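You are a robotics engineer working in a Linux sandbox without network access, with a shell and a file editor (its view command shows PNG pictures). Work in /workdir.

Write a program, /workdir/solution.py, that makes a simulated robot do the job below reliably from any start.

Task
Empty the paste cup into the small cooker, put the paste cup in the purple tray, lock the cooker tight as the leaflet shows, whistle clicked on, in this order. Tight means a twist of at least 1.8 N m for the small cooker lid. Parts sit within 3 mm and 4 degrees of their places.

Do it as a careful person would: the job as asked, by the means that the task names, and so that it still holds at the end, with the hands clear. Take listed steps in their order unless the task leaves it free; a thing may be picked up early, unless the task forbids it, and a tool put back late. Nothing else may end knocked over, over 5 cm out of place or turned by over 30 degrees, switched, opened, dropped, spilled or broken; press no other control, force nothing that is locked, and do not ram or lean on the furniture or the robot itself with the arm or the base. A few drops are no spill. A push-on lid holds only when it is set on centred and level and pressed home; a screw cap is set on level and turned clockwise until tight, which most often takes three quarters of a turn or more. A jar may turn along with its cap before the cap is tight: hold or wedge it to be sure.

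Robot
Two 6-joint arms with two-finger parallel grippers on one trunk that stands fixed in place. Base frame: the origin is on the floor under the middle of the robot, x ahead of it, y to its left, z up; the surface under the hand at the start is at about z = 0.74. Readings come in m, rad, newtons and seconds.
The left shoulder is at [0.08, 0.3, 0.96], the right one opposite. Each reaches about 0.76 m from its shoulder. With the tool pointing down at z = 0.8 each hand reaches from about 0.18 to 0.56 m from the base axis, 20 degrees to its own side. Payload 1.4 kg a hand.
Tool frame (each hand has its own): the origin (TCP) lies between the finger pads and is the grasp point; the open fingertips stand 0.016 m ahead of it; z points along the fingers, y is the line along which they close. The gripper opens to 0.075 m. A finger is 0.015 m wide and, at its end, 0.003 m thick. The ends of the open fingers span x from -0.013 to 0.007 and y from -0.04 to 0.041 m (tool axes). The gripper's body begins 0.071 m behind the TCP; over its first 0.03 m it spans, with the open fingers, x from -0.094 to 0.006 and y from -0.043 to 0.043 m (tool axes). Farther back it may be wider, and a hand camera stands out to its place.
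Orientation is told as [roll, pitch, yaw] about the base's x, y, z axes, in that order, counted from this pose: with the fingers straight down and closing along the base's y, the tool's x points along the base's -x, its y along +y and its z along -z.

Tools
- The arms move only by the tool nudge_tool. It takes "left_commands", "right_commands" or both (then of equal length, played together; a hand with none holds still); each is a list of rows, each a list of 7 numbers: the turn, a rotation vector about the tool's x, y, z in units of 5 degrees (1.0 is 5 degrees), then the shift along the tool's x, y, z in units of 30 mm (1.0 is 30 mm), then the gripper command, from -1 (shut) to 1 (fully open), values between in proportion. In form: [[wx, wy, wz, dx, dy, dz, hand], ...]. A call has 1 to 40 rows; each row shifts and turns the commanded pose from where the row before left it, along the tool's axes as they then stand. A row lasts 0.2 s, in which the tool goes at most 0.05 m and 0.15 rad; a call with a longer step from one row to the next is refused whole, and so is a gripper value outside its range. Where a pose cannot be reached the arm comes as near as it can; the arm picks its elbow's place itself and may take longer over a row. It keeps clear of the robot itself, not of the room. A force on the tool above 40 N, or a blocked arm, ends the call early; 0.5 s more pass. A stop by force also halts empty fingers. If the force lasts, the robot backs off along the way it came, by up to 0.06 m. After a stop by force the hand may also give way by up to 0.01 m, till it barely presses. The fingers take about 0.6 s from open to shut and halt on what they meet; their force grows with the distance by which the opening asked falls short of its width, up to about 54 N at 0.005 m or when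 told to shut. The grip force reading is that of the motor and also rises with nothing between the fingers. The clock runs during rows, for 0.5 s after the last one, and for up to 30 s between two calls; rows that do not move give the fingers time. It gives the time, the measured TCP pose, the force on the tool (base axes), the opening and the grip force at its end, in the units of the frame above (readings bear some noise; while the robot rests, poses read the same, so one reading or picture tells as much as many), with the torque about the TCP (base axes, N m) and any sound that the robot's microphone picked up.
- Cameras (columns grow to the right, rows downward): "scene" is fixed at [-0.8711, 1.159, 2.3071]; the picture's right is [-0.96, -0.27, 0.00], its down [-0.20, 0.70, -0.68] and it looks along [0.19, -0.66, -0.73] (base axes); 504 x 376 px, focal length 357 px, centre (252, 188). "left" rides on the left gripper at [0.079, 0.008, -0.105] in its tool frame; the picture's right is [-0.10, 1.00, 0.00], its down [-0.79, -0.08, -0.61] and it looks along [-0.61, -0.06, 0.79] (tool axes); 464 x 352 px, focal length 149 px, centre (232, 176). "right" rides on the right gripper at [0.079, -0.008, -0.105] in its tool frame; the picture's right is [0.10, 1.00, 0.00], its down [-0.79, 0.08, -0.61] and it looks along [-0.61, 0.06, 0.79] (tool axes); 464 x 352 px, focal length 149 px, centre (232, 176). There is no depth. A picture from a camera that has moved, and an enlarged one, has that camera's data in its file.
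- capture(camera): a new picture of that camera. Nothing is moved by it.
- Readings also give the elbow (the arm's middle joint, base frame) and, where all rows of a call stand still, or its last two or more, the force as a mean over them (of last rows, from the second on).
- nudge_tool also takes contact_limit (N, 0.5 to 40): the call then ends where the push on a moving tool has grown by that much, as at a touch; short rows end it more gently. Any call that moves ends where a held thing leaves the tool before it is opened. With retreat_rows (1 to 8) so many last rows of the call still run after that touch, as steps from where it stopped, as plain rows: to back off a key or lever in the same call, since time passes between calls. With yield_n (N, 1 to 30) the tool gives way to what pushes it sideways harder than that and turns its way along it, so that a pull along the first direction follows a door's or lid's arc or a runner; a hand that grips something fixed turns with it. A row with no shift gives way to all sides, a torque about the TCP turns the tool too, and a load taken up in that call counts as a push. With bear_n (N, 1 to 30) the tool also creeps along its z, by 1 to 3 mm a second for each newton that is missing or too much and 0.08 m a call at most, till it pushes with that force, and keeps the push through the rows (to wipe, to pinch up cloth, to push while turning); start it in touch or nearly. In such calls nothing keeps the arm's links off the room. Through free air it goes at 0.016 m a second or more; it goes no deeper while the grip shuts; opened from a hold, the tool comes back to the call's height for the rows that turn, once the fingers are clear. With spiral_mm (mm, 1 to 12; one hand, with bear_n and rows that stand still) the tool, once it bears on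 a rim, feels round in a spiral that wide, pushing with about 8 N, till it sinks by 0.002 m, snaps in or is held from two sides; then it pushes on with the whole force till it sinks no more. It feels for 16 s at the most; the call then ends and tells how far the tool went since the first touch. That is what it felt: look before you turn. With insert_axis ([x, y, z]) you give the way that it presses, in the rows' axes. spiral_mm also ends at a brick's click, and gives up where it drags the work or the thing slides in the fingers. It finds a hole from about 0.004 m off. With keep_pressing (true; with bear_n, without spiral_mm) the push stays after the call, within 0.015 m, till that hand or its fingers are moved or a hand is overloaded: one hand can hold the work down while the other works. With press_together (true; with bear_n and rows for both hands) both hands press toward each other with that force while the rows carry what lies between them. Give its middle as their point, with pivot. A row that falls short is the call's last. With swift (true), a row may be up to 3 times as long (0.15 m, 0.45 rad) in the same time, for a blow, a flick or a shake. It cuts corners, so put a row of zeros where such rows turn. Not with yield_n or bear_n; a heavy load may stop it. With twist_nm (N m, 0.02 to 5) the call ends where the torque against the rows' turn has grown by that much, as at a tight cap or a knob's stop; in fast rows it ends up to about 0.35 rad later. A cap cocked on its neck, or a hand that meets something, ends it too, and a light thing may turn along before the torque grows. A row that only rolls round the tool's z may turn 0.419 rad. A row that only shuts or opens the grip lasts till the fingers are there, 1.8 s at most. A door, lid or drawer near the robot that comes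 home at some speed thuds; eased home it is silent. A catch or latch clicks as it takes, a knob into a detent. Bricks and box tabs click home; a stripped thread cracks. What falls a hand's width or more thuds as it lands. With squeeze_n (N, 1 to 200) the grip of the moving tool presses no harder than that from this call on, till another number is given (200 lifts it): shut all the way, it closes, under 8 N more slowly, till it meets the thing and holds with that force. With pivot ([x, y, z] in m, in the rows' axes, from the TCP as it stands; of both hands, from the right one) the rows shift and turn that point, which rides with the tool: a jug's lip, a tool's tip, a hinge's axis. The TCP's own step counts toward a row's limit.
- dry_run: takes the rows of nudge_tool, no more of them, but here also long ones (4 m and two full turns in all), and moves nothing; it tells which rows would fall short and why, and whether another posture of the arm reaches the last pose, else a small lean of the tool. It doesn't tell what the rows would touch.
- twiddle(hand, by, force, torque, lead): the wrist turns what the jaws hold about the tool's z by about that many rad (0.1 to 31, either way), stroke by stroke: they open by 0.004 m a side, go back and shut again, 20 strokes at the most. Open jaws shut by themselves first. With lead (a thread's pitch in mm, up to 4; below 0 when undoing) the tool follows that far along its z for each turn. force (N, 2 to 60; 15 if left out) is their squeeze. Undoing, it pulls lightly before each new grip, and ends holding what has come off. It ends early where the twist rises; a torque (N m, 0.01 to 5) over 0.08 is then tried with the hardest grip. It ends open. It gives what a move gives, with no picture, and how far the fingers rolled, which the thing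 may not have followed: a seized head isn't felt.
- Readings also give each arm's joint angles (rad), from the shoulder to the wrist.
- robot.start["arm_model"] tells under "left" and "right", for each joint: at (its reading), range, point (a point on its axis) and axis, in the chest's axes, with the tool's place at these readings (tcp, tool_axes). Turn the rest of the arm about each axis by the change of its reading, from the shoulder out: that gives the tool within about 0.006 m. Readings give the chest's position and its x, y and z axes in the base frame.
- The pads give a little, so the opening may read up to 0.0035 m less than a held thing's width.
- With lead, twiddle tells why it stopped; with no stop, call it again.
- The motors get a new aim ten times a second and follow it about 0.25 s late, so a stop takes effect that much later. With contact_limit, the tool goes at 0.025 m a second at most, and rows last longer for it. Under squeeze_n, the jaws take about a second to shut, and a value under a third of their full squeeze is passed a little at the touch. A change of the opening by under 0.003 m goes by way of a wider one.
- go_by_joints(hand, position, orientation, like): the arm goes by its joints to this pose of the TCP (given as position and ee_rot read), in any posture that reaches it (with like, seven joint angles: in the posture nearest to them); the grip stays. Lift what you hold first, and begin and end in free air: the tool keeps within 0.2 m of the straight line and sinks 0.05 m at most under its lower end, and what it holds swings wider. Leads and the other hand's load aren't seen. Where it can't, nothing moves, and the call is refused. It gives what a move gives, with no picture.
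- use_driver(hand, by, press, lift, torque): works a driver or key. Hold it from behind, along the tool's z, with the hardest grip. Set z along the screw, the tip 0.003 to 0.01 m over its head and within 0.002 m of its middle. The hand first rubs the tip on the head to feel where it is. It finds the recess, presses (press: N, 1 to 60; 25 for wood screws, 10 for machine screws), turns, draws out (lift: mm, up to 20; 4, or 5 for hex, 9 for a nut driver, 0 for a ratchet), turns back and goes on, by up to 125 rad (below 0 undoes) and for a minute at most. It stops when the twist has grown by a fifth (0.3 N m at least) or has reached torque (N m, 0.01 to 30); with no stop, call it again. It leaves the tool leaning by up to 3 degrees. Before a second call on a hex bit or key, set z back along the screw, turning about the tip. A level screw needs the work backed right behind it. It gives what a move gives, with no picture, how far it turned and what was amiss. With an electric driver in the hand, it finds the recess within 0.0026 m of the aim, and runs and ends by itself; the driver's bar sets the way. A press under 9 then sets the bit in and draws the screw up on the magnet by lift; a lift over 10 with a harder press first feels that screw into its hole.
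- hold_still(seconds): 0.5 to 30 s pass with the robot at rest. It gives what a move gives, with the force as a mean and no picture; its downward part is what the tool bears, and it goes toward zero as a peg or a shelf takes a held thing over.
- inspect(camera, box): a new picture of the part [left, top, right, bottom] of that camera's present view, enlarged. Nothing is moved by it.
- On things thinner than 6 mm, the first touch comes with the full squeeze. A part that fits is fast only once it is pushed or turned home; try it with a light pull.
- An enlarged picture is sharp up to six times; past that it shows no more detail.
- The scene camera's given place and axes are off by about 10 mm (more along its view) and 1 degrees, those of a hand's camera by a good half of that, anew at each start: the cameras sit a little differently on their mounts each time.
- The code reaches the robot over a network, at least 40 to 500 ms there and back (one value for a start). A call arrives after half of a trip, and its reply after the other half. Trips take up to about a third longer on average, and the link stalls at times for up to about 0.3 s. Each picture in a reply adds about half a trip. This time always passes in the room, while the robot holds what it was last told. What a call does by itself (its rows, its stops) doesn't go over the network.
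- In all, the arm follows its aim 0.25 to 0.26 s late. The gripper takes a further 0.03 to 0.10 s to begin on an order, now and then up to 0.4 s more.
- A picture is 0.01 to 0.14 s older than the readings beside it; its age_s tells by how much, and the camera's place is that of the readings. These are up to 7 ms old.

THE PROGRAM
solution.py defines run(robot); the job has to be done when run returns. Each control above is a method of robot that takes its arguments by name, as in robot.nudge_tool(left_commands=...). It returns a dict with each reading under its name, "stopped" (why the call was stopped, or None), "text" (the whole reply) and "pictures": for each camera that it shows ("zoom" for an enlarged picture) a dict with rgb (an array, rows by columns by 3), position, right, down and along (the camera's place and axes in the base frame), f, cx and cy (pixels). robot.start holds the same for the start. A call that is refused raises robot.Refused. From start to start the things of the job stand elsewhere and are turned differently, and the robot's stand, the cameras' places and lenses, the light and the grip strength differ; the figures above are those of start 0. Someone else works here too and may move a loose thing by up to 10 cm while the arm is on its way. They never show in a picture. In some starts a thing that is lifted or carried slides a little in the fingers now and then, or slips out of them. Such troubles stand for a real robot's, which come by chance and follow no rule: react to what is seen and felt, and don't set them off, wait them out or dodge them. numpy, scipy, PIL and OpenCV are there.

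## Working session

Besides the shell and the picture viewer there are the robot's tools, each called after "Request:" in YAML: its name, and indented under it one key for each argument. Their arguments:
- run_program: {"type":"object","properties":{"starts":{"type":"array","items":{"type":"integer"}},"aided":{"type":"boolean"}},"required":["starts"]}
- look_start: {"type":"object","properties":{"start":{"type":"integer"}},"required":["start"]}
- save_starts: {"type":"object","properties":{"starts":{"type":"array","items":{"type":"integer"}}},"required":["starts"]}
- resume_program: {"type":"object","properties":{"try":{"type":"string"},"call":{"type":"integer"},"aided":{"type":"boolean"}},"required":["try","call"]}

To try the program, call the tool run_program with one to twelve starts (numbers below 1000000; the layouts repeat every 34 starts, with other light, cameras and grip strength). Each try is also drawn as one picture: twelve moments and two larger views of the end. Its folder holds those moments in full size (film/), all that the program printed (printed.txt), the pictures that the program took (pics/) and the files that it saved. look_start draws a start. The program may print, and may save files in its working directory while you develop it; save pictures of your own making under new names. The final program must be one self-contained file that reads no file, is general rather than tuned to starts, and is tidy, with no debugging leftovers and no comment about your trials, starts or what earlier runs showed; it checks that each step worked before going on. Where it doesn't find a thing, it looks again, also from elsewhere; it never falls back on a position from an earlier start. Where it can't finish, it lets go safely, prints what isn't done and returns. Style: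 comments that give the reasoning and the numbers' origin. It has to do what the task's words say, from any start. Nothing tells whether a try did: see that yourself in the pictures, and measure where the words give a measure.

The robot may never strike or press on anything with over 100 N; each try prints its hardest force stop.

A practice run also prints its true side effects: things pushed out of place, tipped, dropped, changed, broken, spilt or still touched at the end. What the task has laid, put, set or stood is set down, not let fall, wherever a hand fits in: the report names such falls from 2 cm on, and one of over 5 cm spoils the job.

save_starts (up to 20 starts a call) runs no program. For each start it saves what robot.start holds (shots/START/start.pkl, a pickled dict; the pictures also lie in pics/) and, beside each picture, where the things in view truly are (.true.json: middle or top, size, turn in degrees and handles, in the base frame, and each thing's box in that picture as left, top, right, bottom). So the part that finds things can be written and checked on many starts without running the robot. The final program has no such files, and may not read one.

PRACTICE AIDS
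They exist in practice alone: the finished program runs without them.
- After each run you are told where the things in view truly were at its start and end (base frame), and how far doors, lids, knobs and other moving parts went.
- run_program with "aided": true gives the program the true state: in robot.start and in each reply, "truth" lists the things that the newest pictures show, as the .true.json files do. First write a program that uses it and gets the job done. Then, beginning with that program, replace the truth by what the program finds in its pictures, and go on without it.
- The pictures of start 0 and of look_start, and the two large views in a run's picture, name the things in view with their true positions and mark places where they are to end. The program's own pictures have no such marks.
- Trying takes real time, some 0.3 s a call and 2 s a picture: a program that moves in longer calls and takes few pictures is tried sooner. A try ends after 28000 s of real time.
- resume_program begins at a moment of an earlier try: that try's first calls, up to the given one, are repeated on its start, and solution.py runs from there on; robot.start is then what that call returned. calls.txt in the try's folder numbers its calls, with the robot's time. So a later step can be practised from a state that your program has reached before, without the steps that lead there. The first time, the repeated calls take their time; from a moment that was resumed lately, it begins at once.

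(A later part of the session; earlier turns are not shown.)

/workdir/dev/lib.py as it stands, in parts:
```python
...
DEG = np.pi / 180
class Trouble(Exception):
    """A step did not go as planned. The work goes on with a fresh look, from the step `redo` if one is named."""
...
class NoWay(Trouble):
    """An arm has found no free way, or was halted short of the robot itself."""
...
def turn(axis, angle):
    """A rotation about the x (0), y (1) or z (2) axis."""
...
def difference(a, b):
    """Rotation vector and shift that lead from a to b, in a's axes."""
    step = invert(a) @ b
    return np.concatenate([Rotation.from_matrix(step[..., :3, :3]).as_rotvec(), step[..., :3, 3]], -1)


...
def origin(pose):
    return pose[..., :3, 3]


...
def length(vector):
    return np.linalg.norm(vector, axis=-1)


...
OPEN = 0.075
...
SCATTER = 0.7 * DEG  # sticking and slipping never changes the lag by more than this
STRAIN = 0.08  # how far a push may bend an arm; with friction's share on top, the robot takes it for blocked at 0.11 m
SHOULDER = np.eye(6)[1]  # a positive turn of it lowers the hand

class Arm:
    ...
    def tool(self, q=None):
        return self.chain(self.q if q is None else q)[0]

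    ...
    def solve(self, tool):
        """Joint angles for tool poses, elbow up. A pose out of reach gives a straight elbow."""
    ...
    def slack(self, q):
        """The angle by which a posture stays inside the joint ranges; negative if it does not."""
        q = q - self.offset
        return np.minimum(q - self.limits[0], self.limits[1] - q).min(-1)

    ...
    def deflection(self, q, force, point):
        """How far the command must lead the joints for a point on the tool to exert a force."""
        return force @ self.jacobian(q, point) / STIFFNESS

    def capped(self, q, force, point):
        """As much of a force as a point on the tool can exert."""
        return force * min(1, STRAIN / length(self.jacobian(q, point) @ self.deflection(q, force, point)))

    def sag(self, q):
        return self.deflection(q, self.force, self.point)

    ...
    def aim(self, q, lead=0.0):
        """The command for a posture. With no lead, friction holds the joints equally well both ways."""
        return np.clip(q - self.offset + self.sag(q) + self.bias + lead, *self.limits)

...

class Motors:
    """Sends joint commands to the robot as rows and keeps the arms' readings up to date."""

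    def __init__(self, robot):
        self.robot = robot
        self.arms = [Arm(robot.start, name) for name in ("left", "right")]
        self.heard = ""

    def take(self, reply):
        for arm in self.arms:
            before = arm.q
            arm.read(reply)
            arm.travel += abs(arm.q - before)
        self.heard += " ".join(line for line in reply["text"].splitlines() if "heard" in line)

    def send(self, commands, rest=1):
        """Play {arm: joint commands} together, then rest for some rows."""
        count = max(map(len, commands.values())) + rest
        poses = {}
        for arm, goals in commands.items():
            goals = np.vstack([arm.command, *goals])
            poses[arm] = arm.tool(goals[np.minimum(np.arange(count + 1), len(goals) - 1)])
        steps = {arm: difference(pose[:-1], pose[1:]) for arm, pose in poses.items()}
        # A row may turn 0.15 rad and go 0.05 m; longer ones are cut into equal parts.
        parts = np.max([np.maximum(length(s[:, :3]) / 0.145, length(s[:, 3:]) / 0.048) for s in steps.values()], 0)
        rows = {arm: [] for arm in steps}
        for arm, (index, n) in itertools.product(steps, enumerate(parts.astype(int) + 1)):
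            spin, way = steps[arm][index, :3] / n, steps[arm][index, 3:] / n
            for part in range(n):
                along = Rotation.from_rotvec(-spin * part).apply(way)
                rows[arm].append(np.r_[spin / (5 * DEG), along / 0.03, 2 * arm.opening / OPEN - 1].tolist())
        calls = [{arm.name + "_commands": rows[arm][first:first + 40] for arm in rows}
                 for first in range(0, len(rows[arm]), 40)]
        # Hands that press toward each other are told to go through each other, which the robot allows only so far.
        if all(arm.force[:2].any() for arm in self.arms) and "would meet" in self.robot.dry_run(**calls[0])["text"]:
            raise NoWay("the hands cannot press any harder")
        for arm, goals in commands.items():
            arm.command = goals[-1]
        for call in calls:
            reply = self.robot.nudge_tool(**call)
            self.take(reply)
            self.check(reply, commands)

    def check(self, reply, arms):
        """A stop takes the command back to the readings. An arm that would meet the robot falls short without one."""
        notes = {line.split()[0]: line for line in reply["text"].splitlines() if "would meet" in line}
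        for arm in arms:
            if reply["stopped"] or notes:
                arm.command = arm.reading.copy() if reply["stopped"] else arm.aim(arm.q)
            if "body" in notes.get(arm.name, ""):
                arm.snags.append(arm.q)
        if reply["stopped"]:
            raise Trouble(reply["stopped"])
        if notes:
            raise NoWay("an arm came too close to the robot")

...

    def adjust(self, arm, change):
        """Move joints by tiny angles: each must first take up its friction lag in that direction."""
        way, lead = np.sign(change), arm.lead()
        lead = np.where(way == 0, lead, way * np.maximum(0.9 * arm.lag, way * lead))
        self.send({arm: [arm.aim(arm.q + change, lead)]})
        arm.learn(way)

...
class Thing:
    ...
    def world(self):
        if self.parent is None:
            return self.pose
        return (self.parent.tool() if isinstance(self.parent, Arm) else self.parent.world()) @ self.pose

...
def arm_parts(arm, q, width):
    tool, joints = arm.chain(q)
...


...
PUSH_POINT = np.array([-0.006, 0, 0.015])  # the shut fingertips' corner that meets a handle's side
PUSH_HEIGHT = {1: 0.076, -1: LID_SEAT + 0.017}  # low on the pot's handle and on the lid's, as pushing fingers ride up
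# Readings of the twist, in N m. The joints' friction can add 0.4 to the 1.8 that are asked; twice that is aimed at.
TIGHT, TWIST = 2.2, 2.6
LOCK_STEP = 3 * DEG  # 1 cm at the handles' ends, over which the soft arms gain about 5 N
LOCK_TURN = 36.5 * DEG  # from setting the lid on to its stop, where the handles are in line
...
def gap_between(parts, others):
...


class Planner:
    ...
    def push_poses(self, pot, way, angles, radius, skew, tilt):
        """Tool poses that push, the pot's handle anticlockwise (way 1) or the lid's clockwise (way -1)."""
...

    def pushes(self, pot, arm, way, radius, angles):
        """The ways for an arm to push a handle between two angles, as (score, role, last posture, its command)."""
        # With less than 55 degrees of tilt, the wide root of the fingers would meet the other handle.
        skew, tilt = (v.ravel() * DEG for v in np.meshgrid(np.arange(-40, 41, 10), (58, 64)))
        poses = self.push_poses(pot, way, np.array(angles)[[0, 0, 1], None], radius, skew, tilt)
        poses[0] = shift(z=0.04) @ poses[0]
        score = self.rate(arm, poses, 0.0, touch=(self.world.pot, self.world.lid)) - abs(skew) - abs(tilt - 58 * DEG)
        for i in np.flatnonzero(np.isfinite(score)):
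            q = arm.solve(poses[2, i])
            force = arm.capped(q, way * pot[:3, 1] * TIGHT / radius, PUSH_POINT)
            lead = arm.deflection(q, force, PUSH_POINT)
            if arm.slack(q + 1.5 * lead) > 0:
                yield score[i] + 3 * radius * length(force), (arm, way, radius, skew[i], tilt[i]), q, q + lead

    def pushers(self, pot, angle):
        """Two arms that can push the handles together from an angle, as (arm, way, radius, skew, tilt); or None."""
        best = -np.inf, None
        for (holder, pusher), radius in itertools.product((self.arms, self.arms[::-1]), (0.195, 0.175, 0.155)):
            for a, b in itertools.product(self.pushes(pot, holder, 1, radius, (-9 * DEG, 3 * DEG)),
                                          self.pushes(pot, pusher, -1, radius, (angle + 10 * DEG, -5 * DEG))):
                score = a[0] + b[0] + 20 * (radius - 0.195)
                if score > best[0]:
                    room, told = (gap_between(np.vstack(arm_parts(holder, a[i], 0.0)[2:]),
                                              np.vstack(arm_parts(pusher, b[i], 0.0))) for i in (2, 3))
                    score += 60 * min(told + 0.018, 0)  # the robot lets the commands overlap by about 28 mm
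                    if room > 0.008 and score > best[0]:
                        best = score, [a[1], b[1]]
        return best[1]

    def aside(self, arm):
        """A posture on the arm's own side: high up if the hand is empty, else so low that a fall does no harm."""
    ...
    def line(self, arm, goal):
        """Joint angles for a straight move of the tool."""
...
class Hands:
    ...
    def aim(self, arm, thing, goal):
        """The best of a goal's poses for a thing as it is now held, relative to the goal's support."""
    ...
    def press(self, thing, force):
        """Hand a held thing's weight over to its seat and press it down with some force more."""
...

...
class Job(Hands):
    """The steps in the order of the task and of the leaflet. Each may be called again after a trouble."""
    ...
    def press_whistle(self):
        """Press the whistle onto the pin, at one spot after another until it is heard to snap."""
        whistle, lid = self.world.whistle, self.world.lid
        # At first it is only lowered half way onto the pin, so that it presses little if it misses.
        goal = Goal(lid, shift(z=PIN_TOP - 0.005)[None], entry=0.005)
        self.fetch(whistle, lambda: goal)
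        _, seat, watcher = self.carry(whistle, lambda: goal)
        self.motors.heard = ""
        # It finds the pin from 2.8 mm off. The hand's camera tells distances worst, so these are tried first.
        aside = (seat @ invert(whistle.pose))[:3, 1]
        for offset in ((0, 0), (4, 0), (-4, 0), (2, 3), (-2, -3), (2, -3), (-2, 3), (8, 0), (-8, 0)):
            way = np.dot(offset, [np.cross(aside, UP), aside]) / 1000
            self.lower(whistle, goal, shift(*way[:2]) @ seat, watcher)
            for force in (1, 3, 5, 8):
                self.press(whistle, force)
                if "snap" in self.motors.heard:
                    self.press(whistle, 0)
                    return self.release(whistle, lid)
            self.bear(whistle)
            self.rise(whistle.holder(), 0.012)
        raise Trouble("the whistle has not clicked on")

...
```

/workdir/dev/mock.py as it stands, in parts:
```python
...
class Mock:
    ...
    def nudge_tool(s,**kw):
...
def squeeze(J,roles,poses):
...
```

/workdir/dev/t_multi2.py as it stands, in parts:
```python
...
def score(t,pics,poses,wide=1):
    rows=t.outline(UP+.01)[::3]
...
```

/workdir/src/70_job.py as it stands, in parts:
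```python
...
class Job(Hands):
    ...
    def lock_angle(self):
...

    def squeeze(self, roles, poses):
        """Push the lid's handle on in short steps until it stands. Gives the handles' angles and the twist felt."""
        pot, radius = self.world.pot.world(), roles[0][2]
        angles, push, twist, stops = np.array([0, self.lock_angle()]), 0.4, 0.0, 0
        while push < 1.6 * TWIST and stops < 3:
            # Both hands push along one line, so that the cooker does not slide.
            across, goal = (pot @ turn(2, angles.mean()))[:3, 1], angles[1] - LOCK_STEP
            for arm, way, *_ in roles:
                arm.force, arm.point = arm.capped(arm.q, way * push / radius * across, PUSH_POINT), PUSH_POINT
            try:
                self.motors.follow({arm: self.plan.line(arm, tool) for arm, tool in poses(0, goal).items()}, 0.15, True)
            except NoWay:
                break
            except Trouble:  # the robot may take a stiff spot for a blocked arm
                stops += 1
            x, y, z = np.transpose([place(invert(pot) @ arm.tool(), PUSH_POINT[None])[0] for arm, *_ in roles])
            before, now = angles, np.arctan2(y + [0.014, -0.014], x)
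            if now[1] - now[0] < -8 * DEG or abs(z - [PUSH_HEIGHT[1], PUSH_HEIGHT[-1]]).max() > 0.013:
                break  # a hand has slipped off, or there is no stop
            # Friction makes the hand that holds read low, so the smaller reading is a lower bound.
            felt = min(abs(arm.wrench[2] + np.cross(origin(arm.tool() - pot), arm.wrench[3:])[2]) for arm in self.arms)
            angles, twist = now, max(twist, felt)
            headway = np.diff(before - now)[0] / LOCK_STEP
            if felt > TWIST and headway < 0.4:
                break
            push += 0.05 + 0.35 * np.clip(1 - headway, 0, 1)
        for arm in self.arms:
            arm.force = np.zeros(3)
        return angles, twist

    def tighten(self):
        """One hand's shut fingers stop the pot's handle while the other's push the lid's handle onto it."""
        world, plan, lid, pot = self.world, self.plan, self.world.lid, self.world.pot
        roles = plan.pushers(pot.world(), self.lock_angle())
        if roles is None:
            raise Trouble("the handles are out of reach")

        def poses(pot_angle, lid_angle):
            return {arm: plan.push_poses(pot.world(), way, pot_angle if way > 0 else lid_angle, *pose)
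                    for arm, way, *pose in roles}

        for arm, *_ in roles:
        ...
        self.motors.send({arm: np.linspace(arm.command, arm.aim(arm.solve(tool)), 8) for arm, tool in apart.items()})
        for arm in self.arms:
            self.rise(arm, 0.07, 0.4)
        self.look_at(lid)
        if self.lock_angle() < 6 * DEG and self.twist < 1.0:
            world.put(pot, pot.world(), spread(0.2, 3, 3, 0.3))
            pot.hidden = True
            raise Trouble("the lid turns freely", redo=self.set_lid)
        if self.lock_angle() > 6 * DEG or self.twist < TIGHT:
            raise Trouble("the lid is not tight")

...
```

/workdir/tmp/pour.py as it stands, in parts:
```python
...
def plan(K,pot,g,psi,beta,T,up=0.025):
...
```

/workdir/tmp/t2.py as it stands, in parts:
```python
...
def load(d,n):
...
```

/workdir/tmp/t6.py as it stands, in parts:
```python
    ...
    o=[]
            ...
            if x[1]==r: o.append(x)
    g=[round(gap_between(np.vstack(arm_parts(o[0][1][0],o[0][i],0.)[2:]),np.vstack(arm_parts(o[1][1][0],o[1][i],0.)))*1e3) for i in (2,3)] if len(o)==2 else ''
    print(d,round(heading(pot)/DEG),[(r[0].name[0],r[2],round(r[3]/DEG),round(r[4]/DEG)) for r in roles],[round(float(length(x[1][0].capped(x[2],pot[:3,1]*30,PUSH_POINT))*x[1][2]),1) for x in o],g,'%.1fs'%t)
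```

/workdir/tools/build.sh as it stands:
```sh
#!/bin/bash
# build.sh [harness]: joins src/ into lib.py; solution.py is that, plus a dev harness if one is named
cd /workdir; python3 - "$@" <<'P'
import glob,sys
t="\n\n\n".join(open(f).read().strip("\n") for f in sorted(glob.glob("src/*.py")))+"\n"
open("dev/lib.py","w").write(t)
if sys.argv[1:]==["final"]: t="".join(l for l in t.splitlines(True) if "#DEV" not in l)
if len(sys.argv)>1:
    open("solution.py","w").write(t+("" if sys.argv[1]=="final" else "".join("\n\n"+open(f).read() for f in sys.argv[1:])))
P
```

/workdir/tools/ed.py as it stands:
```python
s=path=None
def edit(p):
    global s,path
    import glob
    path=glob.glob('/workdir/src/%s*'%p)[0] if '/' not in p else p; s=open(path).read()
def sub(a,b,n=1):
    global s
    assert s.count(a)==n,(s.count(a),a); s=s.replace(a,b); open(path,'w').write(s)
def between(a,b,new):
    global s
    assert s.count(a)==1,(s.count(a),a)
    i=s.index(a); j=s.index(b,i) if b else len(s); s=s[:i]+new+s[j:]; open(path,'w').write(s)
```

```bash
cd /workdir; PYTHONPATH=tools python3 - <<'E'
from ed import *
import ed
edit('20')
between('STRAIN = 0.08','SHOULDER = np.eye','')
between('    def capped(','    def sag(','')
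between('''    def send(self, commands, rest=1):''','''    def check(self, reply''','''    def send(self, commands, rest=1):
        """Play {arm: joint commands} together, then rest for some rows."""
        calls = as_calls(commands, rest)
        for arm, goals in commands.items():
            arm.command = goals[-1]
        for call in calls:
            reply = self.robot.nudge_tool(**call)
            self.take(reply)
            self.check(reply, commands)

''')
sub('''class Motors:''','''def as_calls(commands, rest):
    """The arguments of the robot's calls for {arm: joint commands} and some rows of rest."""
    count, steps = max(map(len, commands.values())) + rest, {}
    for arm, goals in commands.items():
        poses = arm.tool(np.vstack([arm.command, *goals])[np.minimum(np.arange(count + 1), len(goals))])
        steps[arm] = difference(poses[:-1], poses[1:])
    # A row may turn 0.15 rad and go 0.05 m; longer ones are cut into equal parts. A call takes 40 rows.
    parts = np.max([np.maximum(length(s[:, :3]) / 0.145, length(s[:, 3:]) / 0.048) for s in steps.values()], 0)
    rows = {arm: [] for arm in steps}
    for arm, (index, n) in itertools.product(steps, enumerate(parts.astype(int) + 1)):
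        spin, way = steps[arm][index, :3] / n, steps[arm][index, 3:] / n
        for part in range(n):
            along = Rotation.from_rotvec(-spin * part).apply(way)
            rows[arm].append(np.r_[spin / (5 * DEG), along / 0.03, 2 * arm.opening / OPEN - 1].tolist())
    return [{arm.name + "_commands": rows[arm][first:first + 40] for arm in rows}
            for first in range(0, max(map(len, rows.values())), 40)]


class Motors:''')
sub('''    def adjust(self, arm, change):''','''    def shove(self, paths):
        """Press the hands toward each other along short paths, in so few rows that no arm stands as if blocked.

        Their commands lead them so far that they overlap, which the robot allows only up to a point.
        """
        commands = {arm: np.linspace(arm.command, arm.commands(path)[0][-1], 3)[1:] for arm, path in paths.items()}
        if "would meet" in self.robot.dry_run(**as_calls(commands, 0)[0])["text"]:
            raise NoWay("the hands cannot press any harder")
        self.send(commands, rest=0)

    def adjust(self, arm, change):''')
edit('50')
between('# Readings of the twist','LOCK_STEP =','''# Readings of the twist, in N m. The joints' friction may add 0.5 to the 1.8 that are asked; some more is aimed at.
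TIGHT, TWIST = 2.3, 2.6
''')
between('''            force = arm.capped(q''','''    def pushers(''','''            lead = arm.deflection(q, way * pot[:3, 1] * TIGHT / radius, PUSH_POINT)
            if arm.slack(q + 1.45 * lead) > 0:
                yield score[i], (arm, way, radius, skew[i], tilt[i]), q, q + lead

''')
sub('60 * min(told + 0.018, 0)','60 * min(told + 0.02, 0)')
edit('70')
between('''        angles, push, twist, stops =''','''            x, y, z = np.transpose''','''        angles, push, hold, twist, stops = np.array([0, self.lock_angle()]), 0.4, np.inf, 0.0, 0
        while push < 1.6 * TWIST and stops < 4:
            # Both hands push along one line, so that the cooker does not slide.
            across, goal = (pot @ turn(2, angles.mean()))[:3, 1], angles[1] - LOCK_STEP
            for (arm, *_), torque in zip(roles, (min(push, hold), -push)):
                arm.force, arm.point = torque / radius * across, PUSH_POINT
            try:
                self.motors.shove({arm: self.plan.line(arm, tool) for arm, tool in poses(0, goal).items()})
            except Trouble as trouble:
                if isinstance(trouble, NoWay):  # friction helps the hand that holds, so that one can do with less
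                    hold = min(push, hold) - 0.4
                stops += 1
                continue
''')
between('''            # Friction makes the hand that holds read low''','''                break
            push +=''','''            # Friction makes the hand that pushes read high, and the one that holds read low.
            felt = [abs(arm.wrench[2] + np.cross(origin(arm.tool() - pot), arm.wrench[3:])[2]) for arm in self.arms]
            angles, twist = now, max(twist, np.mean(felt))
            headway = np.diff(before - now)[0] / LOCK_STEP
            if (twist if stops else min(felt)) > TWIST and headway < 0.4:
''')
sub('''    def tighten(self):
''','''    def tight(self):
        return self.lock_angle() < 6 * DEG and self.twist > TIGHT

    def tighten(self):
''')
sub('''        roles = plan.pushers(''','''        if self.tight():
            return
        roles = plan.pushers(''')
sub('''        if self.lock_angle() > 6 * DEG or self.twist < TIGHT:''','''        if not self.tight():''')
E
tools/build.sh; awk 'length>120 && !/#DEV/' src/*.py; cd tmp; sed -i 's/,\[round(float(length(x\[1\]\[0\].capped.*for x in o\],g,/,g,/' t6.py; python3 t6.py; cd ..; sed -n '/def squeeze/,/def press_whistle/p' src/70_job.py; sed -n '/def couple/,/^$/p' src/40_vision.py
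```

```text
041_start15 141 [('l', 0.195, 30, 58), ('r', 0.195, -10, 58)] [37, -8] 0.1s
041_start17 150 [('l', 0.195, 0, 58), ('r', 0.195, 20, 58)] [48, -9] 0.0s
041_start19 -172 [('l', 0.195, 0, 58), ('r', 0.195, -10, 58)] [50, 11] 0.1s
041_start20 150 [('l', 0.175, 10, 58), ('r', 0.175, 0, 58)] [52, -14] 0.1s
041_start21 142 [('l', 0.195, 30, 58), ('r', 0.195, 0, 58)] [44, -10] 0.0s
041_start23 146 [('l', 0.195, 20, 58), ('r', 0.195, -10, 58)] [44, -13] 0.1s
041_start24 142 [('l', 0.195, 20, 58), ('r', 0.195, 0, 58)] [48, -9] 0.0s
041_start25 148 [('l', 0.195, 10, 58), ('r', 0.195, 0, 58)] [50, -8] 0.1s
041_start26 144 [('l', 0.195, 20, 58), ('r', 0.195, 0, 58)] [48, -13] 0.1s
041_start27 144 [('l', 0.195, 20, 58), ('r', 0.195, -10, 58)] [44, -14] 0.1s
041_start28 142 [('l', 0.195, 10, 58), ('r', 0.195, 0, 58)] [50, -14] 0.0s
041_start29 145 [('l', 0.195, 10, 58), ('r', 0.195, 0, 58)] [50, -13] 0.1s
044_start100 2 [('r', 0.175, -20, 64), ('l', 0.175, 40, 58)] [34, -25] 0.0s
044_start101 166 [('l', 0.195, 30, 58), ('r', 0.195, -10, 58)] [37, -12] 0.0s
044_start69 0 [('r', 0.195, -10, 64), ('l', 0.195, 30, 58)] [49, -21] 0.1s
044_start70 150 [('l', 0.195, 0, 58), ('r', 0.195, 0, 58)] [51, -12] 0.1s
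044_start71 151 [('l', 0.195, 0, 58), ('r', 0.195, 0, 58)] [51, -17] 0.0s
044_start73 176 [('l', 0.195, 0, 58), ('r', 0.195, -10, 58)] [50, 13] 0.1s
044_start77 147 [('l', 0.195, 0, 58), ('r', 0.195, 0, 58)] [51, -16] 0.1s
044_start80 141 [('l', 0.195, 30, 58), ('r', 0.195, -10, 58)] [37, -9] 0.1s
044_start82 -19 [('r', 0.195, 10, 58), ('l', 0.195, 40, 58)] [44, -21] 0.0s
044_start90 150 [('l', 0.195, 20, 58), ('r', 0.195, 0, 58)] [48, -13] 0.1s
044_start98 149 [('l', 0.195, 0, 58), ('r', 0.195, 10, 58)] [50, -15] 0.0s
044_start99 143 [('l', 0.195, 30, 58), ('r', 0.195, -10, 58)] [37, -11] 0.1s
    def squeeze(self, roles, poses):
        """Push the lid's handle on in short steps until it stands. Gives the handles' angles and the twist felt."""
        pot, radius = self.world.pot.world(), roles[0][2]
        angles, push, hold, twist, stops = np.array([0, self.lock_angle()]), 0.4, np.inf, 0.0, 0
        while push < 1.6 * TWIST and stops < 4:
            # Both hands push along one line, so that the cooker does not slide.
            across, goal = (pot @ turn(2, angles.mean()))[:3, 1], angles[1] - LOCK_STEP
            for (arm, *_), torque in zip(roles, (min(push, hold), -push)):
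                arm.force, arm.point = torque / radius * across, PUSH_POINT
            try:
                self.motors.shove({arm: self.plan.line(arm, tool) for arm, tool in poses(0, goal).items()})
            except Trouble as trouble:
                if isinstance(trouble, NoWay):  # friction helps the hand that holds, so that one can do with less
                    hold = min(push, hold) - 0.4
                stops += 1
                continue
            x, y, z = np.transpose([place(invert(pot) @ arm.tool(), PUSH_POINT[None])[0] for arm, *_ in roles])
            before, now = angles, np.arctan2(y + [0.014, -0.014], x)
            if now[1] - now[0] < -8 * DEG or abs(z - [PUSH_HEIGHT[1], PUSH_HEIGHT[-1]]).max() > 0.013:
                break  # a hand has slipped off, or there is no stop
            # Friction makes the hand that pushes read high, and the one that holds read low.
            felt = [abs(arm.wrench[2] + np.cross(origin(arm.tool() - pot), arm.wrench[3:])[2]) for arm in self.arms]
            angles, twist = now, max(twist, np.mean(felt))
            headway = np.diff(before - now)[0] / LOCK_STEP
            if (twist if stops else min(felt)) > TWIST and headway < 0.4:
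                break
            push += 0.05 + 0.35 * np.clip(1 - headway, 0, 1)
        for arm in self.arms:
            arm.force = np.zeros(3)
        return angles, twist

    def tight(self):
        return self.lock_angle() < 6 * DEG and self.twist > TIGHT

    def tighten(self):
        """One hand's shut fingers stop the pot's handle while the other's push the lid's handle onto it."""
        world, plan, lid, pot = self.world, self.plan, self.world.lid, self.world.pot
        if self.tight():
            return
        roles = plan.pushers(pot.world(), self.lock_angle())
        if roles is None:
            raise Trouble("the handles are out of reach")

        def poses(pot_angle, lid_angle):
            return {arm: plan.push_poses(pot.world(), way, pot_angle if way > 0 else lid_angle, *pose)
                    for arm, way, *pose in roles}

        for arm, *_ in roles:
            q = arm.solve(shift(z=0.05) @ poses(-8 * DEG, self.lock_angle() + 8 * DEG)[arm])
            if arm is roles[0][0]:
                self.make_way(arm, q)
            arm.opening = 0.0
            self.travel(arm, q)
        beside = poses(-5 * DEG, self.lock_angle() + 5 * DEG)
        self.motors.follow({arm: plan.line(arm, tool) for arm, tool in beside.items()}, 0.3)
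        for arm, tool in beside.items():
            if length(origin(arm.tool() - tool)) > 0.015:
                raise Trouble("something is in the way beside the handles")
            self.settle(arm, PUSH_POINT, place(tool, PUSH_POINT[None])[0], gauge(tool, 6, 4, 2))
        touching = poses(0, self.lock_angle())
        self.motors.follow({arm: plan.line(arm, tool) for arm, tool in touching.items()}, 0.15, touch=True)
        angles, twist = self.squeeze(roles, poses)
        self.twist = max(self.twist, twist)
        apart = poses(angles[0] - 6 * DEG, angles[1] + 6 * DEG)
        if twist > 1.0:  # else the hands may have pushed nothing but air
            world.couple(pot.world() @ turn(2, angles[1]), max(angles[1] - angles[0], 0))
        self.motors.send({arm: np.linspace(arm.command, arm.aim(arm.solve(tool)), 8) for arm, tool in apart.items()})
        for arm in self.arms:
            self.rise(arm, 0.07, 0.4)
        self.look_at(lid)
        if self.lock_angle() < 6 * DEG and self.twist < 1.0:
            world.put(pot, pot.world(), spread(0.2, 3, 3, 0.3))
            pot.hidden = True
            raise Trouble("the lid turns freely", redo=self.set_lid)
        if not self.tight():
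            raise Trouble("the lid is not tight")

    def press_whistle(self):
    def couple(self, pose, angle):
        """The lid is on, at a pose and some angle short of locked. It now places the pot, which it mostly hides."""
        self.put(self.lid, upright(*origin(pose)[:2], TABLE + LID_SEAT, heading(pose)), spread(0.3, 3, 4, 0.5))
        self.put(self.pot, self.lid.pose @ upright(0, 0, -LID_SEAT, -angle), spread(0, 3, 0.3, 0.3), self.lid)
```

```bash
cd /workdir; for s in 77 70; do echo == $s; grep -B14 -A2 "TROUBLE" runs/044_start$s/say.txt | cut -c1-170 | head -60; done
```

```text
== 77
 44 117.8   + l pot s0.4 at(0.5584,-0.1863,0.7399)y149.6 l0.1 err(2.6,-2.3,-0.1)y-0.4 0.63/0.16 0.95/0.74 !2
 44 117.8   + l cup s0.9 at(0.4458,0.1909,0.7441) l0.1 err(0.8,0.9,0.1) 0.80/0.82 !0
 44 117.8   + l gasket s0.7 at(0.6180,0.1961,0.7547) l0.4 err(1.0,1.1,0.7) 0.90/0.61 !3
 45 121.7   straight l to(0.541,0.200,0.791) miss(4.1,-0.2,3.2) rot(-0.3,-0.1,0.3)
 46 121.7   + l gasket s1.0 at(0.6185,0.1958,0.7547) l0.4 err(1.5,0.8,0.7) 0.91/0.76 !2
 47 123.9   straight l to(0.542,0.200,0.771) miss(-1.2,0.9,-0.1) rot(-0.1,-0.0,-0.3)
 47 123.9   settled (-0.2,-0.6,-0.1)
 48 125.3   jaws l 0 -> 6.0
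 49 127.8   straight l to(0.540,0.201,0.830) miss(-5.4,0.4,-7.1) rot(1.2,0.1,-0.7)
 50 127.8    + l gasket s0.8 at(0.6103,0.1919,0.8053) l1.1 err(2.3,0.9,3.3) 0.98/1.00 !5
 50 127.8  set_down gasket 
 50 127.8   carry gasket 
    TEXT left joints allow a turn about the tool's z of: [1.222, -2.967]
    TEXT stopped in row 11 (left hand): the held thing left the tool; the commanded pose is now the measured one
 51 135.5      TROUBLE stopped in row 11 (left hand): the held thing left the tool; the commanded pose is now the measured one
 51 135.5 LOST gasket (0.600,0.086,0.881)
 51 135.5 recover  
--
 64 164.4   + l cup s0.9 at(0.4451,0.1910,0.7441) l0.1 err(0.1,1.0,0.1) 0.89/0.96 !5
 64 164.4   + l gasket s1.0 at(0.5927,0.1399,0.7495) l2.8 err(0.7,-0.1,6.5) 0.87/0.69 !7
 64 164.4   + l whistle s0.9 at(0.5045,0.2974,0.7439) l0.0 err(1.5,0.4,-0.1) 0.80/0.83 !3
 64 164.4 seat_gasket
 64 164.4  SEATED False gasket (133.6,-299.2) up -94.6 tilt 2.7 yaw -129.1
 64 164.4  pick gasket left 
 65 176.8   travel l (0.659,0.192,0.860) t40 miss(-0.3,4.6,-10.4,5.2,-0.5,0.3)
 66 176.8   + l tray s0.4 at(0.5661,0.2147,0.7401)y71.5 l0.4 err(1.1,1.7,0.1)y0.5 1.00/1.11 !1
 66 176.8   + l pot s0.7 at(0.5591,-0.1857,0.7399)y149.9 l0.1 err(3.4,-1.7,-0.1)y-0.1 0.57/0.21 0.86/0.57 !1
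 66 176.8   MISS l lid s0.6 at(0.5801,-0.4493,0.7400)y179.8 l0.1 err(2.6,-1.3,-0.0)y-0.2 0.23/0.11 0.44/0.31 !1
 66 176.8   + l gasket s0.8 at(0.5929,0.1409,0.7495) l3.0 err(0.9,0.9,6.5) 0.95/0.83 !5
 67 181.0   straight l to(0.649,0.196,0.789) miss(-25.2,1.5,-16.2) rot(1.8,2.3,-1.8)
 68 181.0   + l gasket s0.8 at(0.5929,0.1409,0.7494) l3.1 err(0.9,0.9,6.4) 0.84/0.79 !2
 69 183.2   straight l to(0.648,0.195,0.762) miss(9.1,-1.6,15.6) rot(-1.1,-1.6,1.2)
 69 183.2   TROUBLE something is in the way of the hand
 69 183.2 recover  
 70 185.5  straight l to(0.657,0.193,0.838) miss(3.2,-3.3,-1.7) rot(0.0,-0.2,0.3)
== 70
 53 154.6   + r gasket s0.8 at(0.4253,0.1265,0.7544) l0.2 err(1.3,0.5,0.4) 0.87/0.72 !5
 53 154.6   + r whistle s0.9 at(0.5645,0.0648,0.7439) l0.1 err(1.5,0.8,-0.1) 0.73/0.85 !1
 54 159.2   straight r to(0.496,0.097,0.791) miss(1.4,2.6,3.1) rot(0.1,-0.3,0.1)
 55 159.2   + r gasket s0.9 at(0.4254,0.1266,0.7544) l0.2 err(1.4,0.6,0.4) 0.89/0.79 !13
 56 161.7   straight r to(0.496,0.097,0.771) miss(1.0,0.1,2.8) rot(0.1,-0.5,-0.1)
 57 162.9    adjust(0.00,0.31,0.00,-0.00,0.19,0.00)
 57 162.9   settled (-0.1,-0.2,0.0)
 58 164.4   jaws r 0 -> 5.9
 59 167.2   straight r to(0.496,0.096,0.831) miss(-3.9,-4.6,-15.3) rot(-0.7,1.5,0.4)
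 60 167.2    + r gasket s0.7 at(0.4201,0.1159,0.7910) l4.0 tilt4 mid(-0.1,-0.9,-2.0) 0.89/0.94 !2
 60 167.2  carry gasket 
    TEXT right joints allow a turn about the tool's z of: [2.269, -1.92]
    TEXT heard: thud
    TEXT stopped in row 10 (right hand): the held thing left the tool; the commanded pose is now the measured one
 61 171.2     TROUBLE stopped in row 10 (right hand): the held thing left the tool; the commanded pose is now the measured one
 61 171.2 LOST gasket (0.481,0.018,0.864)
 61 171.2 recover  
--
 88 241.0  release gasket pot
 89 242.6   jaws r 13 -> 12.5
 90 244.8   straight r to(0.529,-0.115,0.922) miss(-0.5,0.0,-4.6) rot(-0.0,0.4,-0.0)
 91 244.8  + l gasket s0.8 at(0.5582,-0.1836,0.8470) l0.4 err(2.2,0.4,2.0) 0.96/0.92 !1
 91 244.8  + l pot s0.5 at(0.5594,-0.1847,0.7400)y149.9 l0.1 err(3.6,-0.7,-0.0)y-0.1 0.52/0.64 1.00/1.10 !1
 91 244.8  SEATED True gasket (1.6,0.0) up 1.8 tilt 0.4 yaw 160.1
 91 244.8 set_lid
 91 244.8  pick lid right 
 92 249.5   travel r (0.491,-0.529,0.882) t19 miss(1.0,1.9,-3.7,1.9,-1.4,0.7)
 93 249.5   + r pot s0.3 at(0.5589,-0.1849,0.7399)y149.8 l0.1 err(3.1,-0.9,-0.1)y-0.2 0.76/0.34 !4
 93 249.5   + r lid s0.7 at(0.5869,-0.5184,0.7390)y-171.6 l0.6 err(5.0,1.9,-1.0)y0.4 0.87/0.84 0.86/0.50 !3
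 93 249.5   + r gasket s0.4 at(0.5574,-0.1847,0.8462) l0.4 err(1.4,-0.7,1.2) 0.90/0.81 !3
 94 253.2   straight r to(0.483,-0.532,0.819) miss(1.7,2.9,1.0) rot(0.2,0.4,-0.5)
 95 253.2   MISS r lid s0.6 at(0.5869,-0.5179,0.7390)y-171.6 l0.6 err(-20.2,50.1,-1.0)y-3.6 0.15/0.21 0.07/-0.02 !0
 95 253.2   TROUBLE the lid is not where it was
 95 253.2 recover  
 96 259.1  travel l (0.306,0.485,1.088) t21 miss(-0.0,0.9,-2.7,0.2,0.2,0.1)
--
109 286.9  carry lid 
110 293.2   travel r (0.442,-0.203,0.919) t17 miss(-1.1,-3.4,6.1,-3.8,1.3,-1.2)
111 298.6   travel l (0.376,-0.048,0.960) t52 miss(0.1,0.3,1.6,0.5,-0.5,0.0)
112 298.6   + l pot s0.5 at(0.5584,-0.1848,0.7399)y150.0 l0.1 err(2.6,-0.8,-0.1)y0.0 0.58/0.32 0.95/0.92 !2
112 298.6   + l gasket s0.5 at(0.5583,-0.1842,0.8459) l0.5 err(2.3,-0.2,0.9) 0.89/0.75 !4
112 298.6  SEATED True gasket (0.7,-0.4) up 1.0 tilt 0.6 yaw 160.1
112 298.6  lower lid goal:pot  left
113 298.6   + l lid s0.6 at(0.5470,-0.1919,0.8844)y-175.1 l2.0 err(1.9,1.5,2.4)y-1.1 0.66/0.21 0.98/0.59 !3
114 302.6   straight r to(0.455,-0.197,0.892) miss(-0.3,-3.3,2.9) rot(0.3,-0.6,-0.1)
115 303.9    adjust(0.00,0.00,0.00,-0.37,0.83,0.00) lid rel(4.9,1.0,125.1) l1.1 y36.9
116 305.0    adjust(0.00,0.00,0.00,0.27,0.12,0.00) lid rel(2.9,1.6,122.7) l0.7 y36.9
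116 305.0   settled (-0.4,0.6,0.4)
117 305.0   + l pot s0.5 at(0.5586,-0.1847,0.7399)y150.1 l0.1 err(2.8,-0.7,-0.1)y0.1 0.61/0.47 0.95/1.00 !5
117 305.0   MISS l lid s0.7 at(0.5619,-0.1839,0.8622)y-173.0 l0.7 err(3.0,0.4,2.2)y-1.0 0.40/0.24 0.94/0.71 !1
117 305.0   TROUBLE the lid could not be lined up
117 305.0 recover  
118 308.8  straight r to(0.455,-0.197,0.953) miss(-3.9,-0.4,-6.7) rot(-0.2,1.0,-0.4)
```

```bash
cd /workdir; PYTHONPATH=tools python3 - <<'E'
from ed import *
edit('50')
sub('60 * min(told + 0.02, 0)','25 * min(told + 0.02, 0)')
sub('20 * (radius - 0.195)','40 * (radius - 0.195)')
edit('70')
sub('''            raise Trouble("the lid is not tight")
''','''            raise Trouble("the lid is not tight")
        print("The lid is locked; the twist read %.1f N m." % self.twist)
''')
sub('''                    self.press(whistle, 0)
''','''                    print("The whistle has clicked on.")
                    self.press(whistle, 0)
''')
E
tools/build.sh; cd tmp; python3 t6.py | grep "20 \|100\|69\|82\|80"; cat > t7.py <<'E'
from t2 import *
import types
M,W,P=load('044_start100',94)
J=Job.__new__(Job); J.motors,J.world,J.plan,J.arms,J.twist=M,W,P,M.arms,0
pot=W.pot.world(); roles=P.pushers(pot,J.lock_angle())
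poses=lambda a,b:{arm:P.push_poses(pot,way,a if way>0 else b,*p) for arm,way,*p in roles}
for a,t in poses(0,J.lock_angle()).items(): a.q=a.solve(t); a.command=a.aim(a.q)
class R:
    ang=J.lock_angle()
    def dry_run(s,**k): return dict(text='would meet' if sum(length(a.force) for a in M.arms)>21 else 'ok')
    def nudge_tool(s,**k):
        s.ang=max(s.ang-2.5*DEG,-2*DEG); print({a:len(b) for a,b in k.items()},[round(length(a.force),1) for a in M.arms],[round(length(origin(a.tool(a.command)-a.tool()))*1e3) for a in M.arms],round(s.ang/DEG)); return dict(text='',stopped=None)
M.robot=R()
def take(reply):
    for a,t in poses(0,M.robot.ang).items(): a.q=a.solve(t); a.wrench=np.r_[0,0,0,-1.15*a.force]
M.take=take
print(J.squeeze(roles,poses))
E
python3 t7.py; cd ..; (OMP_NUM_THREADS=1 python3 dev/mock.py 32 1 & OMP_NUM_THREADS=1 python3 dev/mock.py 20 14; wait) 2>&1 | cut -c1-200
```

```text
041_start20 150 [('l', 0.175, 10, 58), ('r', 0.175, 0, 58)] [52, -14] 0.1s
044_start100 2 [('r', 0.195, -30, 58), ('l', 0.195, 40, 64)] [17, -28] 0.0s
044_start69 0 [('r', 0.195, -20, 58), ('l', 0.195, 20, 58)] [37, -23] 0.0s
044_start80 141 [('l', 0.195, 30, 58), ('r', 0.195, -10, 58)] [37, -9] 0.1s
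044_start82 -19 [('r', 0.195, 0, 58), ('l', 0.195, 40, 58)] [37, -26] 0.0s
{'right_commands': 2, 'left_commands': 2} [np.float64(2.1), np.float64(2.1)] [30, 26] 24
{'right_commands': 2, 'left_commands': 2} [np.float64(2.8), np.float64(2.8)] [33, 28] 22
{'right_commands': 2, 'left_commands': 2} [np.float64(3.3), np.float64(3.3)] [37, 30] 19
{'right_commands': 2, 'left_commands': 2} [np.float64(3.9), np.float64(3.9)] [40, 33] 17
{'right_commands': 2, 'left_commands': 2} [np.float64(4.4), np.float64(4.4)] [44, 35] 14
{'right_commands': 2, 'left_commands': 2} [np.float64(4.9), np.float64(4.9)] [48, 38] 12
{'right_commands': 2, 'left_commands': 2} [np.float64(5.4), np.float64(5.4)] [52, 41] 9
{'right_commands': 2, 'left_commands': 2} [np.float64(6.0), np.float64(6.0)] [57, 44] 7
{'right_commands': 2, 'left_commands': 2} [np.float64(6.5), np.float64(6.5)] [62, 47] 4
{'right_commands': 2, 'left_commands': 2} [np.float64(7.1), np.float64(7.1)] [67, 50] 2
{'right_commands': 2, 'left_commands': 2} [np.float64(7.6), np.float64(7.6)] [72, 53] -1
{'right_commands': 2, 'left_commands': 2} [np.float64(8.2), np.float64(8.2)] [77, 56] -2
{'right_commands': 2, 'left_commands': 2} [np.float64(9.6), np.float64(9.6)] [88, 65] -2
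{'right_commands': 2, 'left_commands': 2} [np.float64(11.6), np.float64(7.5)] [104, 65] -2
{'right_commands': 2, 'left_commands': 2} [np.float64(13.7), np.float64(5.5)] [120, 55] -2
(array([ 0.    , -0.0349]), np.float64(2.0573230910195717))
20 t328 c138 p50 C32 g1.2 l2.4/26.5 w2.0  | The lid is locked; the twist read 2.7 N m. The whistle has clicked on. OK 
32 t377 c157 p55 C32 g0.0 L74 l3.0/25.0 w2.3  | The lid is locked; the twist read 2.7 N m. The whistle has clicked on. OK 
14 t355 c139 p49 C31 g0.5 L71 l2.6/25.4 w2.8  | The lid is locked; the twist read 2.7 N m. The whistle has clicked on. OK 
1 t416 c171 p58 C33 C55 g2.2 L100 l3.3/25.2 w1.5  | The lid is locked; the twist read 2.7 N m. The whistle has clicked on. OK 
```

```bash
cd /workdir; PYTHONPATH=tools python3 - <<'E'
from ed import *
edit('50')
sub('as (score, role, last posture, its command)','as (score, role, last posture)')
between('''            lead = arm.deflection(q, way''','''    def pushers(''','''            if arm.slack(q + arm.deflection(q, way * pot[:3, 1] * 1.3 * TWIST / radius, PUSH_POINT)) > 0:
                yield score[i], (arm, way, radius, skew[i], tilt[i]), q

''')
between('''                score = a[0] + b[0] + 40''','''        return best[1]

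    def aside''','''                score = a[0] + b[0] + 40 * radius
                if score > best[0]:
                    room = gap_between(np.vstack(arm_parts(holder, a[2], 0)[2:]), np.vstack(arm_parts(pusher, b[2], 0)))
                    score -= 25 * max(0.045 - room, 0)  # the closer the hands, the less the robot lets them press
                    if room > 0.008 and score > best[0]:
                        best = score, [a[1], b[1]]
''')
E
tools/build.sh; cd tmp; sed -i 's/for i in (2,3)\]/for i in (2,)]/' t6.py; python3 t6.py; cd ..; awk 'length>120 && !/#DEV/' src/*.py
```

```text
041_start15 141 [('l', 0.195, 30, 58), ('r', 0.195, 0, 58)] [44] 0.1s
041_start17 150 [('l', 0.195, 0, 58), ('r', 0.195, 20, 58)] [48] 0.0s
041_start19 -172 [('l', 0.195, 0, 58), ('r', 0.195, -10, 58)] [50] 0.1s
041_start20 150 [('l', 0.175, 10, 58), ('r', 0.175, 0, 58)] [52] 0.1s
041_start21 142 [('l', 0.195, 30, 58), ('r', 0.195, 0, 58)] [44] 0.0s
041_start23 146 [('l', 0.195, 20, 58), ('r', 0.195, -10, 58)] [44] 0.1s
041_start24 142 [('l', 0.195, 20, 58), ('r', 0.195, 0, 58)] [48] 0.0s
041_start25 148 [('l', 0.195, 10, 58), ('r', 0.195, 0, 58)] [50] 0.1s
041_start26 144 [('l', 0.195, 20, 58), ('r', 0.195, 0, 58)] [48] 0.1s
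041_start27 144 [('l', 0.195, 20, 58), ('r', 0.195, -10, 58)] [44] 0.1s
041_start28 142 [('l', 0.195, 10, 58), ('r', 0.195, 0, 58)] [50] 0.0s
041_start29 145 [('l', 0.195, 10, 58), ('r', 0.195, 0, 58)] [50] 0.1s
044_start100 2 [('r', 0.195, -30, 64), ('l', 0.195, 40, 64)] [26] 0.0s
044_start101 166 [('l', 0.195, 20, 58), ('r', 0.195, -10, 58)] [44] 0.0s
044_start69 0 [('r', 0.195, -10, 64), ('l', 0.195, 20, 58)] [56] 0.0s
044_start70 150 [('l', 0.195, 0, 58), ('r', 0.195, 0, 58)] [51] 0.0s
044_start71 151 [('l', 0.195, 0, 58), ('r', 0.195, 0, 58)] [51] 0.0s
044_start73 176 [('l', 0.195, 0, 58), ('r', 0.195, -10, 58)] [50] 0.1s
044_start77 147 [('l', 0.195, 0, 58), ('r', 0.195, 0, 58)] [51] 0.0s
044_start80 141 [('l', 0.195, 30, 58), ('r', 0.195, 0, 58)] [44] 0.1s
044_start82 -19 [('r', 0.195, 0, 64), ('l', 0.195, 40, 58)] [49] 0.0s
044_start90 150 [('l', 0.195, 20, 58), ('r', 0.195, 0, 58)] [48] 0.0s
044_start98 149 [('l', 0.195, 0, 58), ('r', 0.195, 10, 58)] [50] 0.0s
044_start99 143 [('l', 0.195, 30, 58), ('r', 0.195, 0, 58)] [44] 0.1s
```

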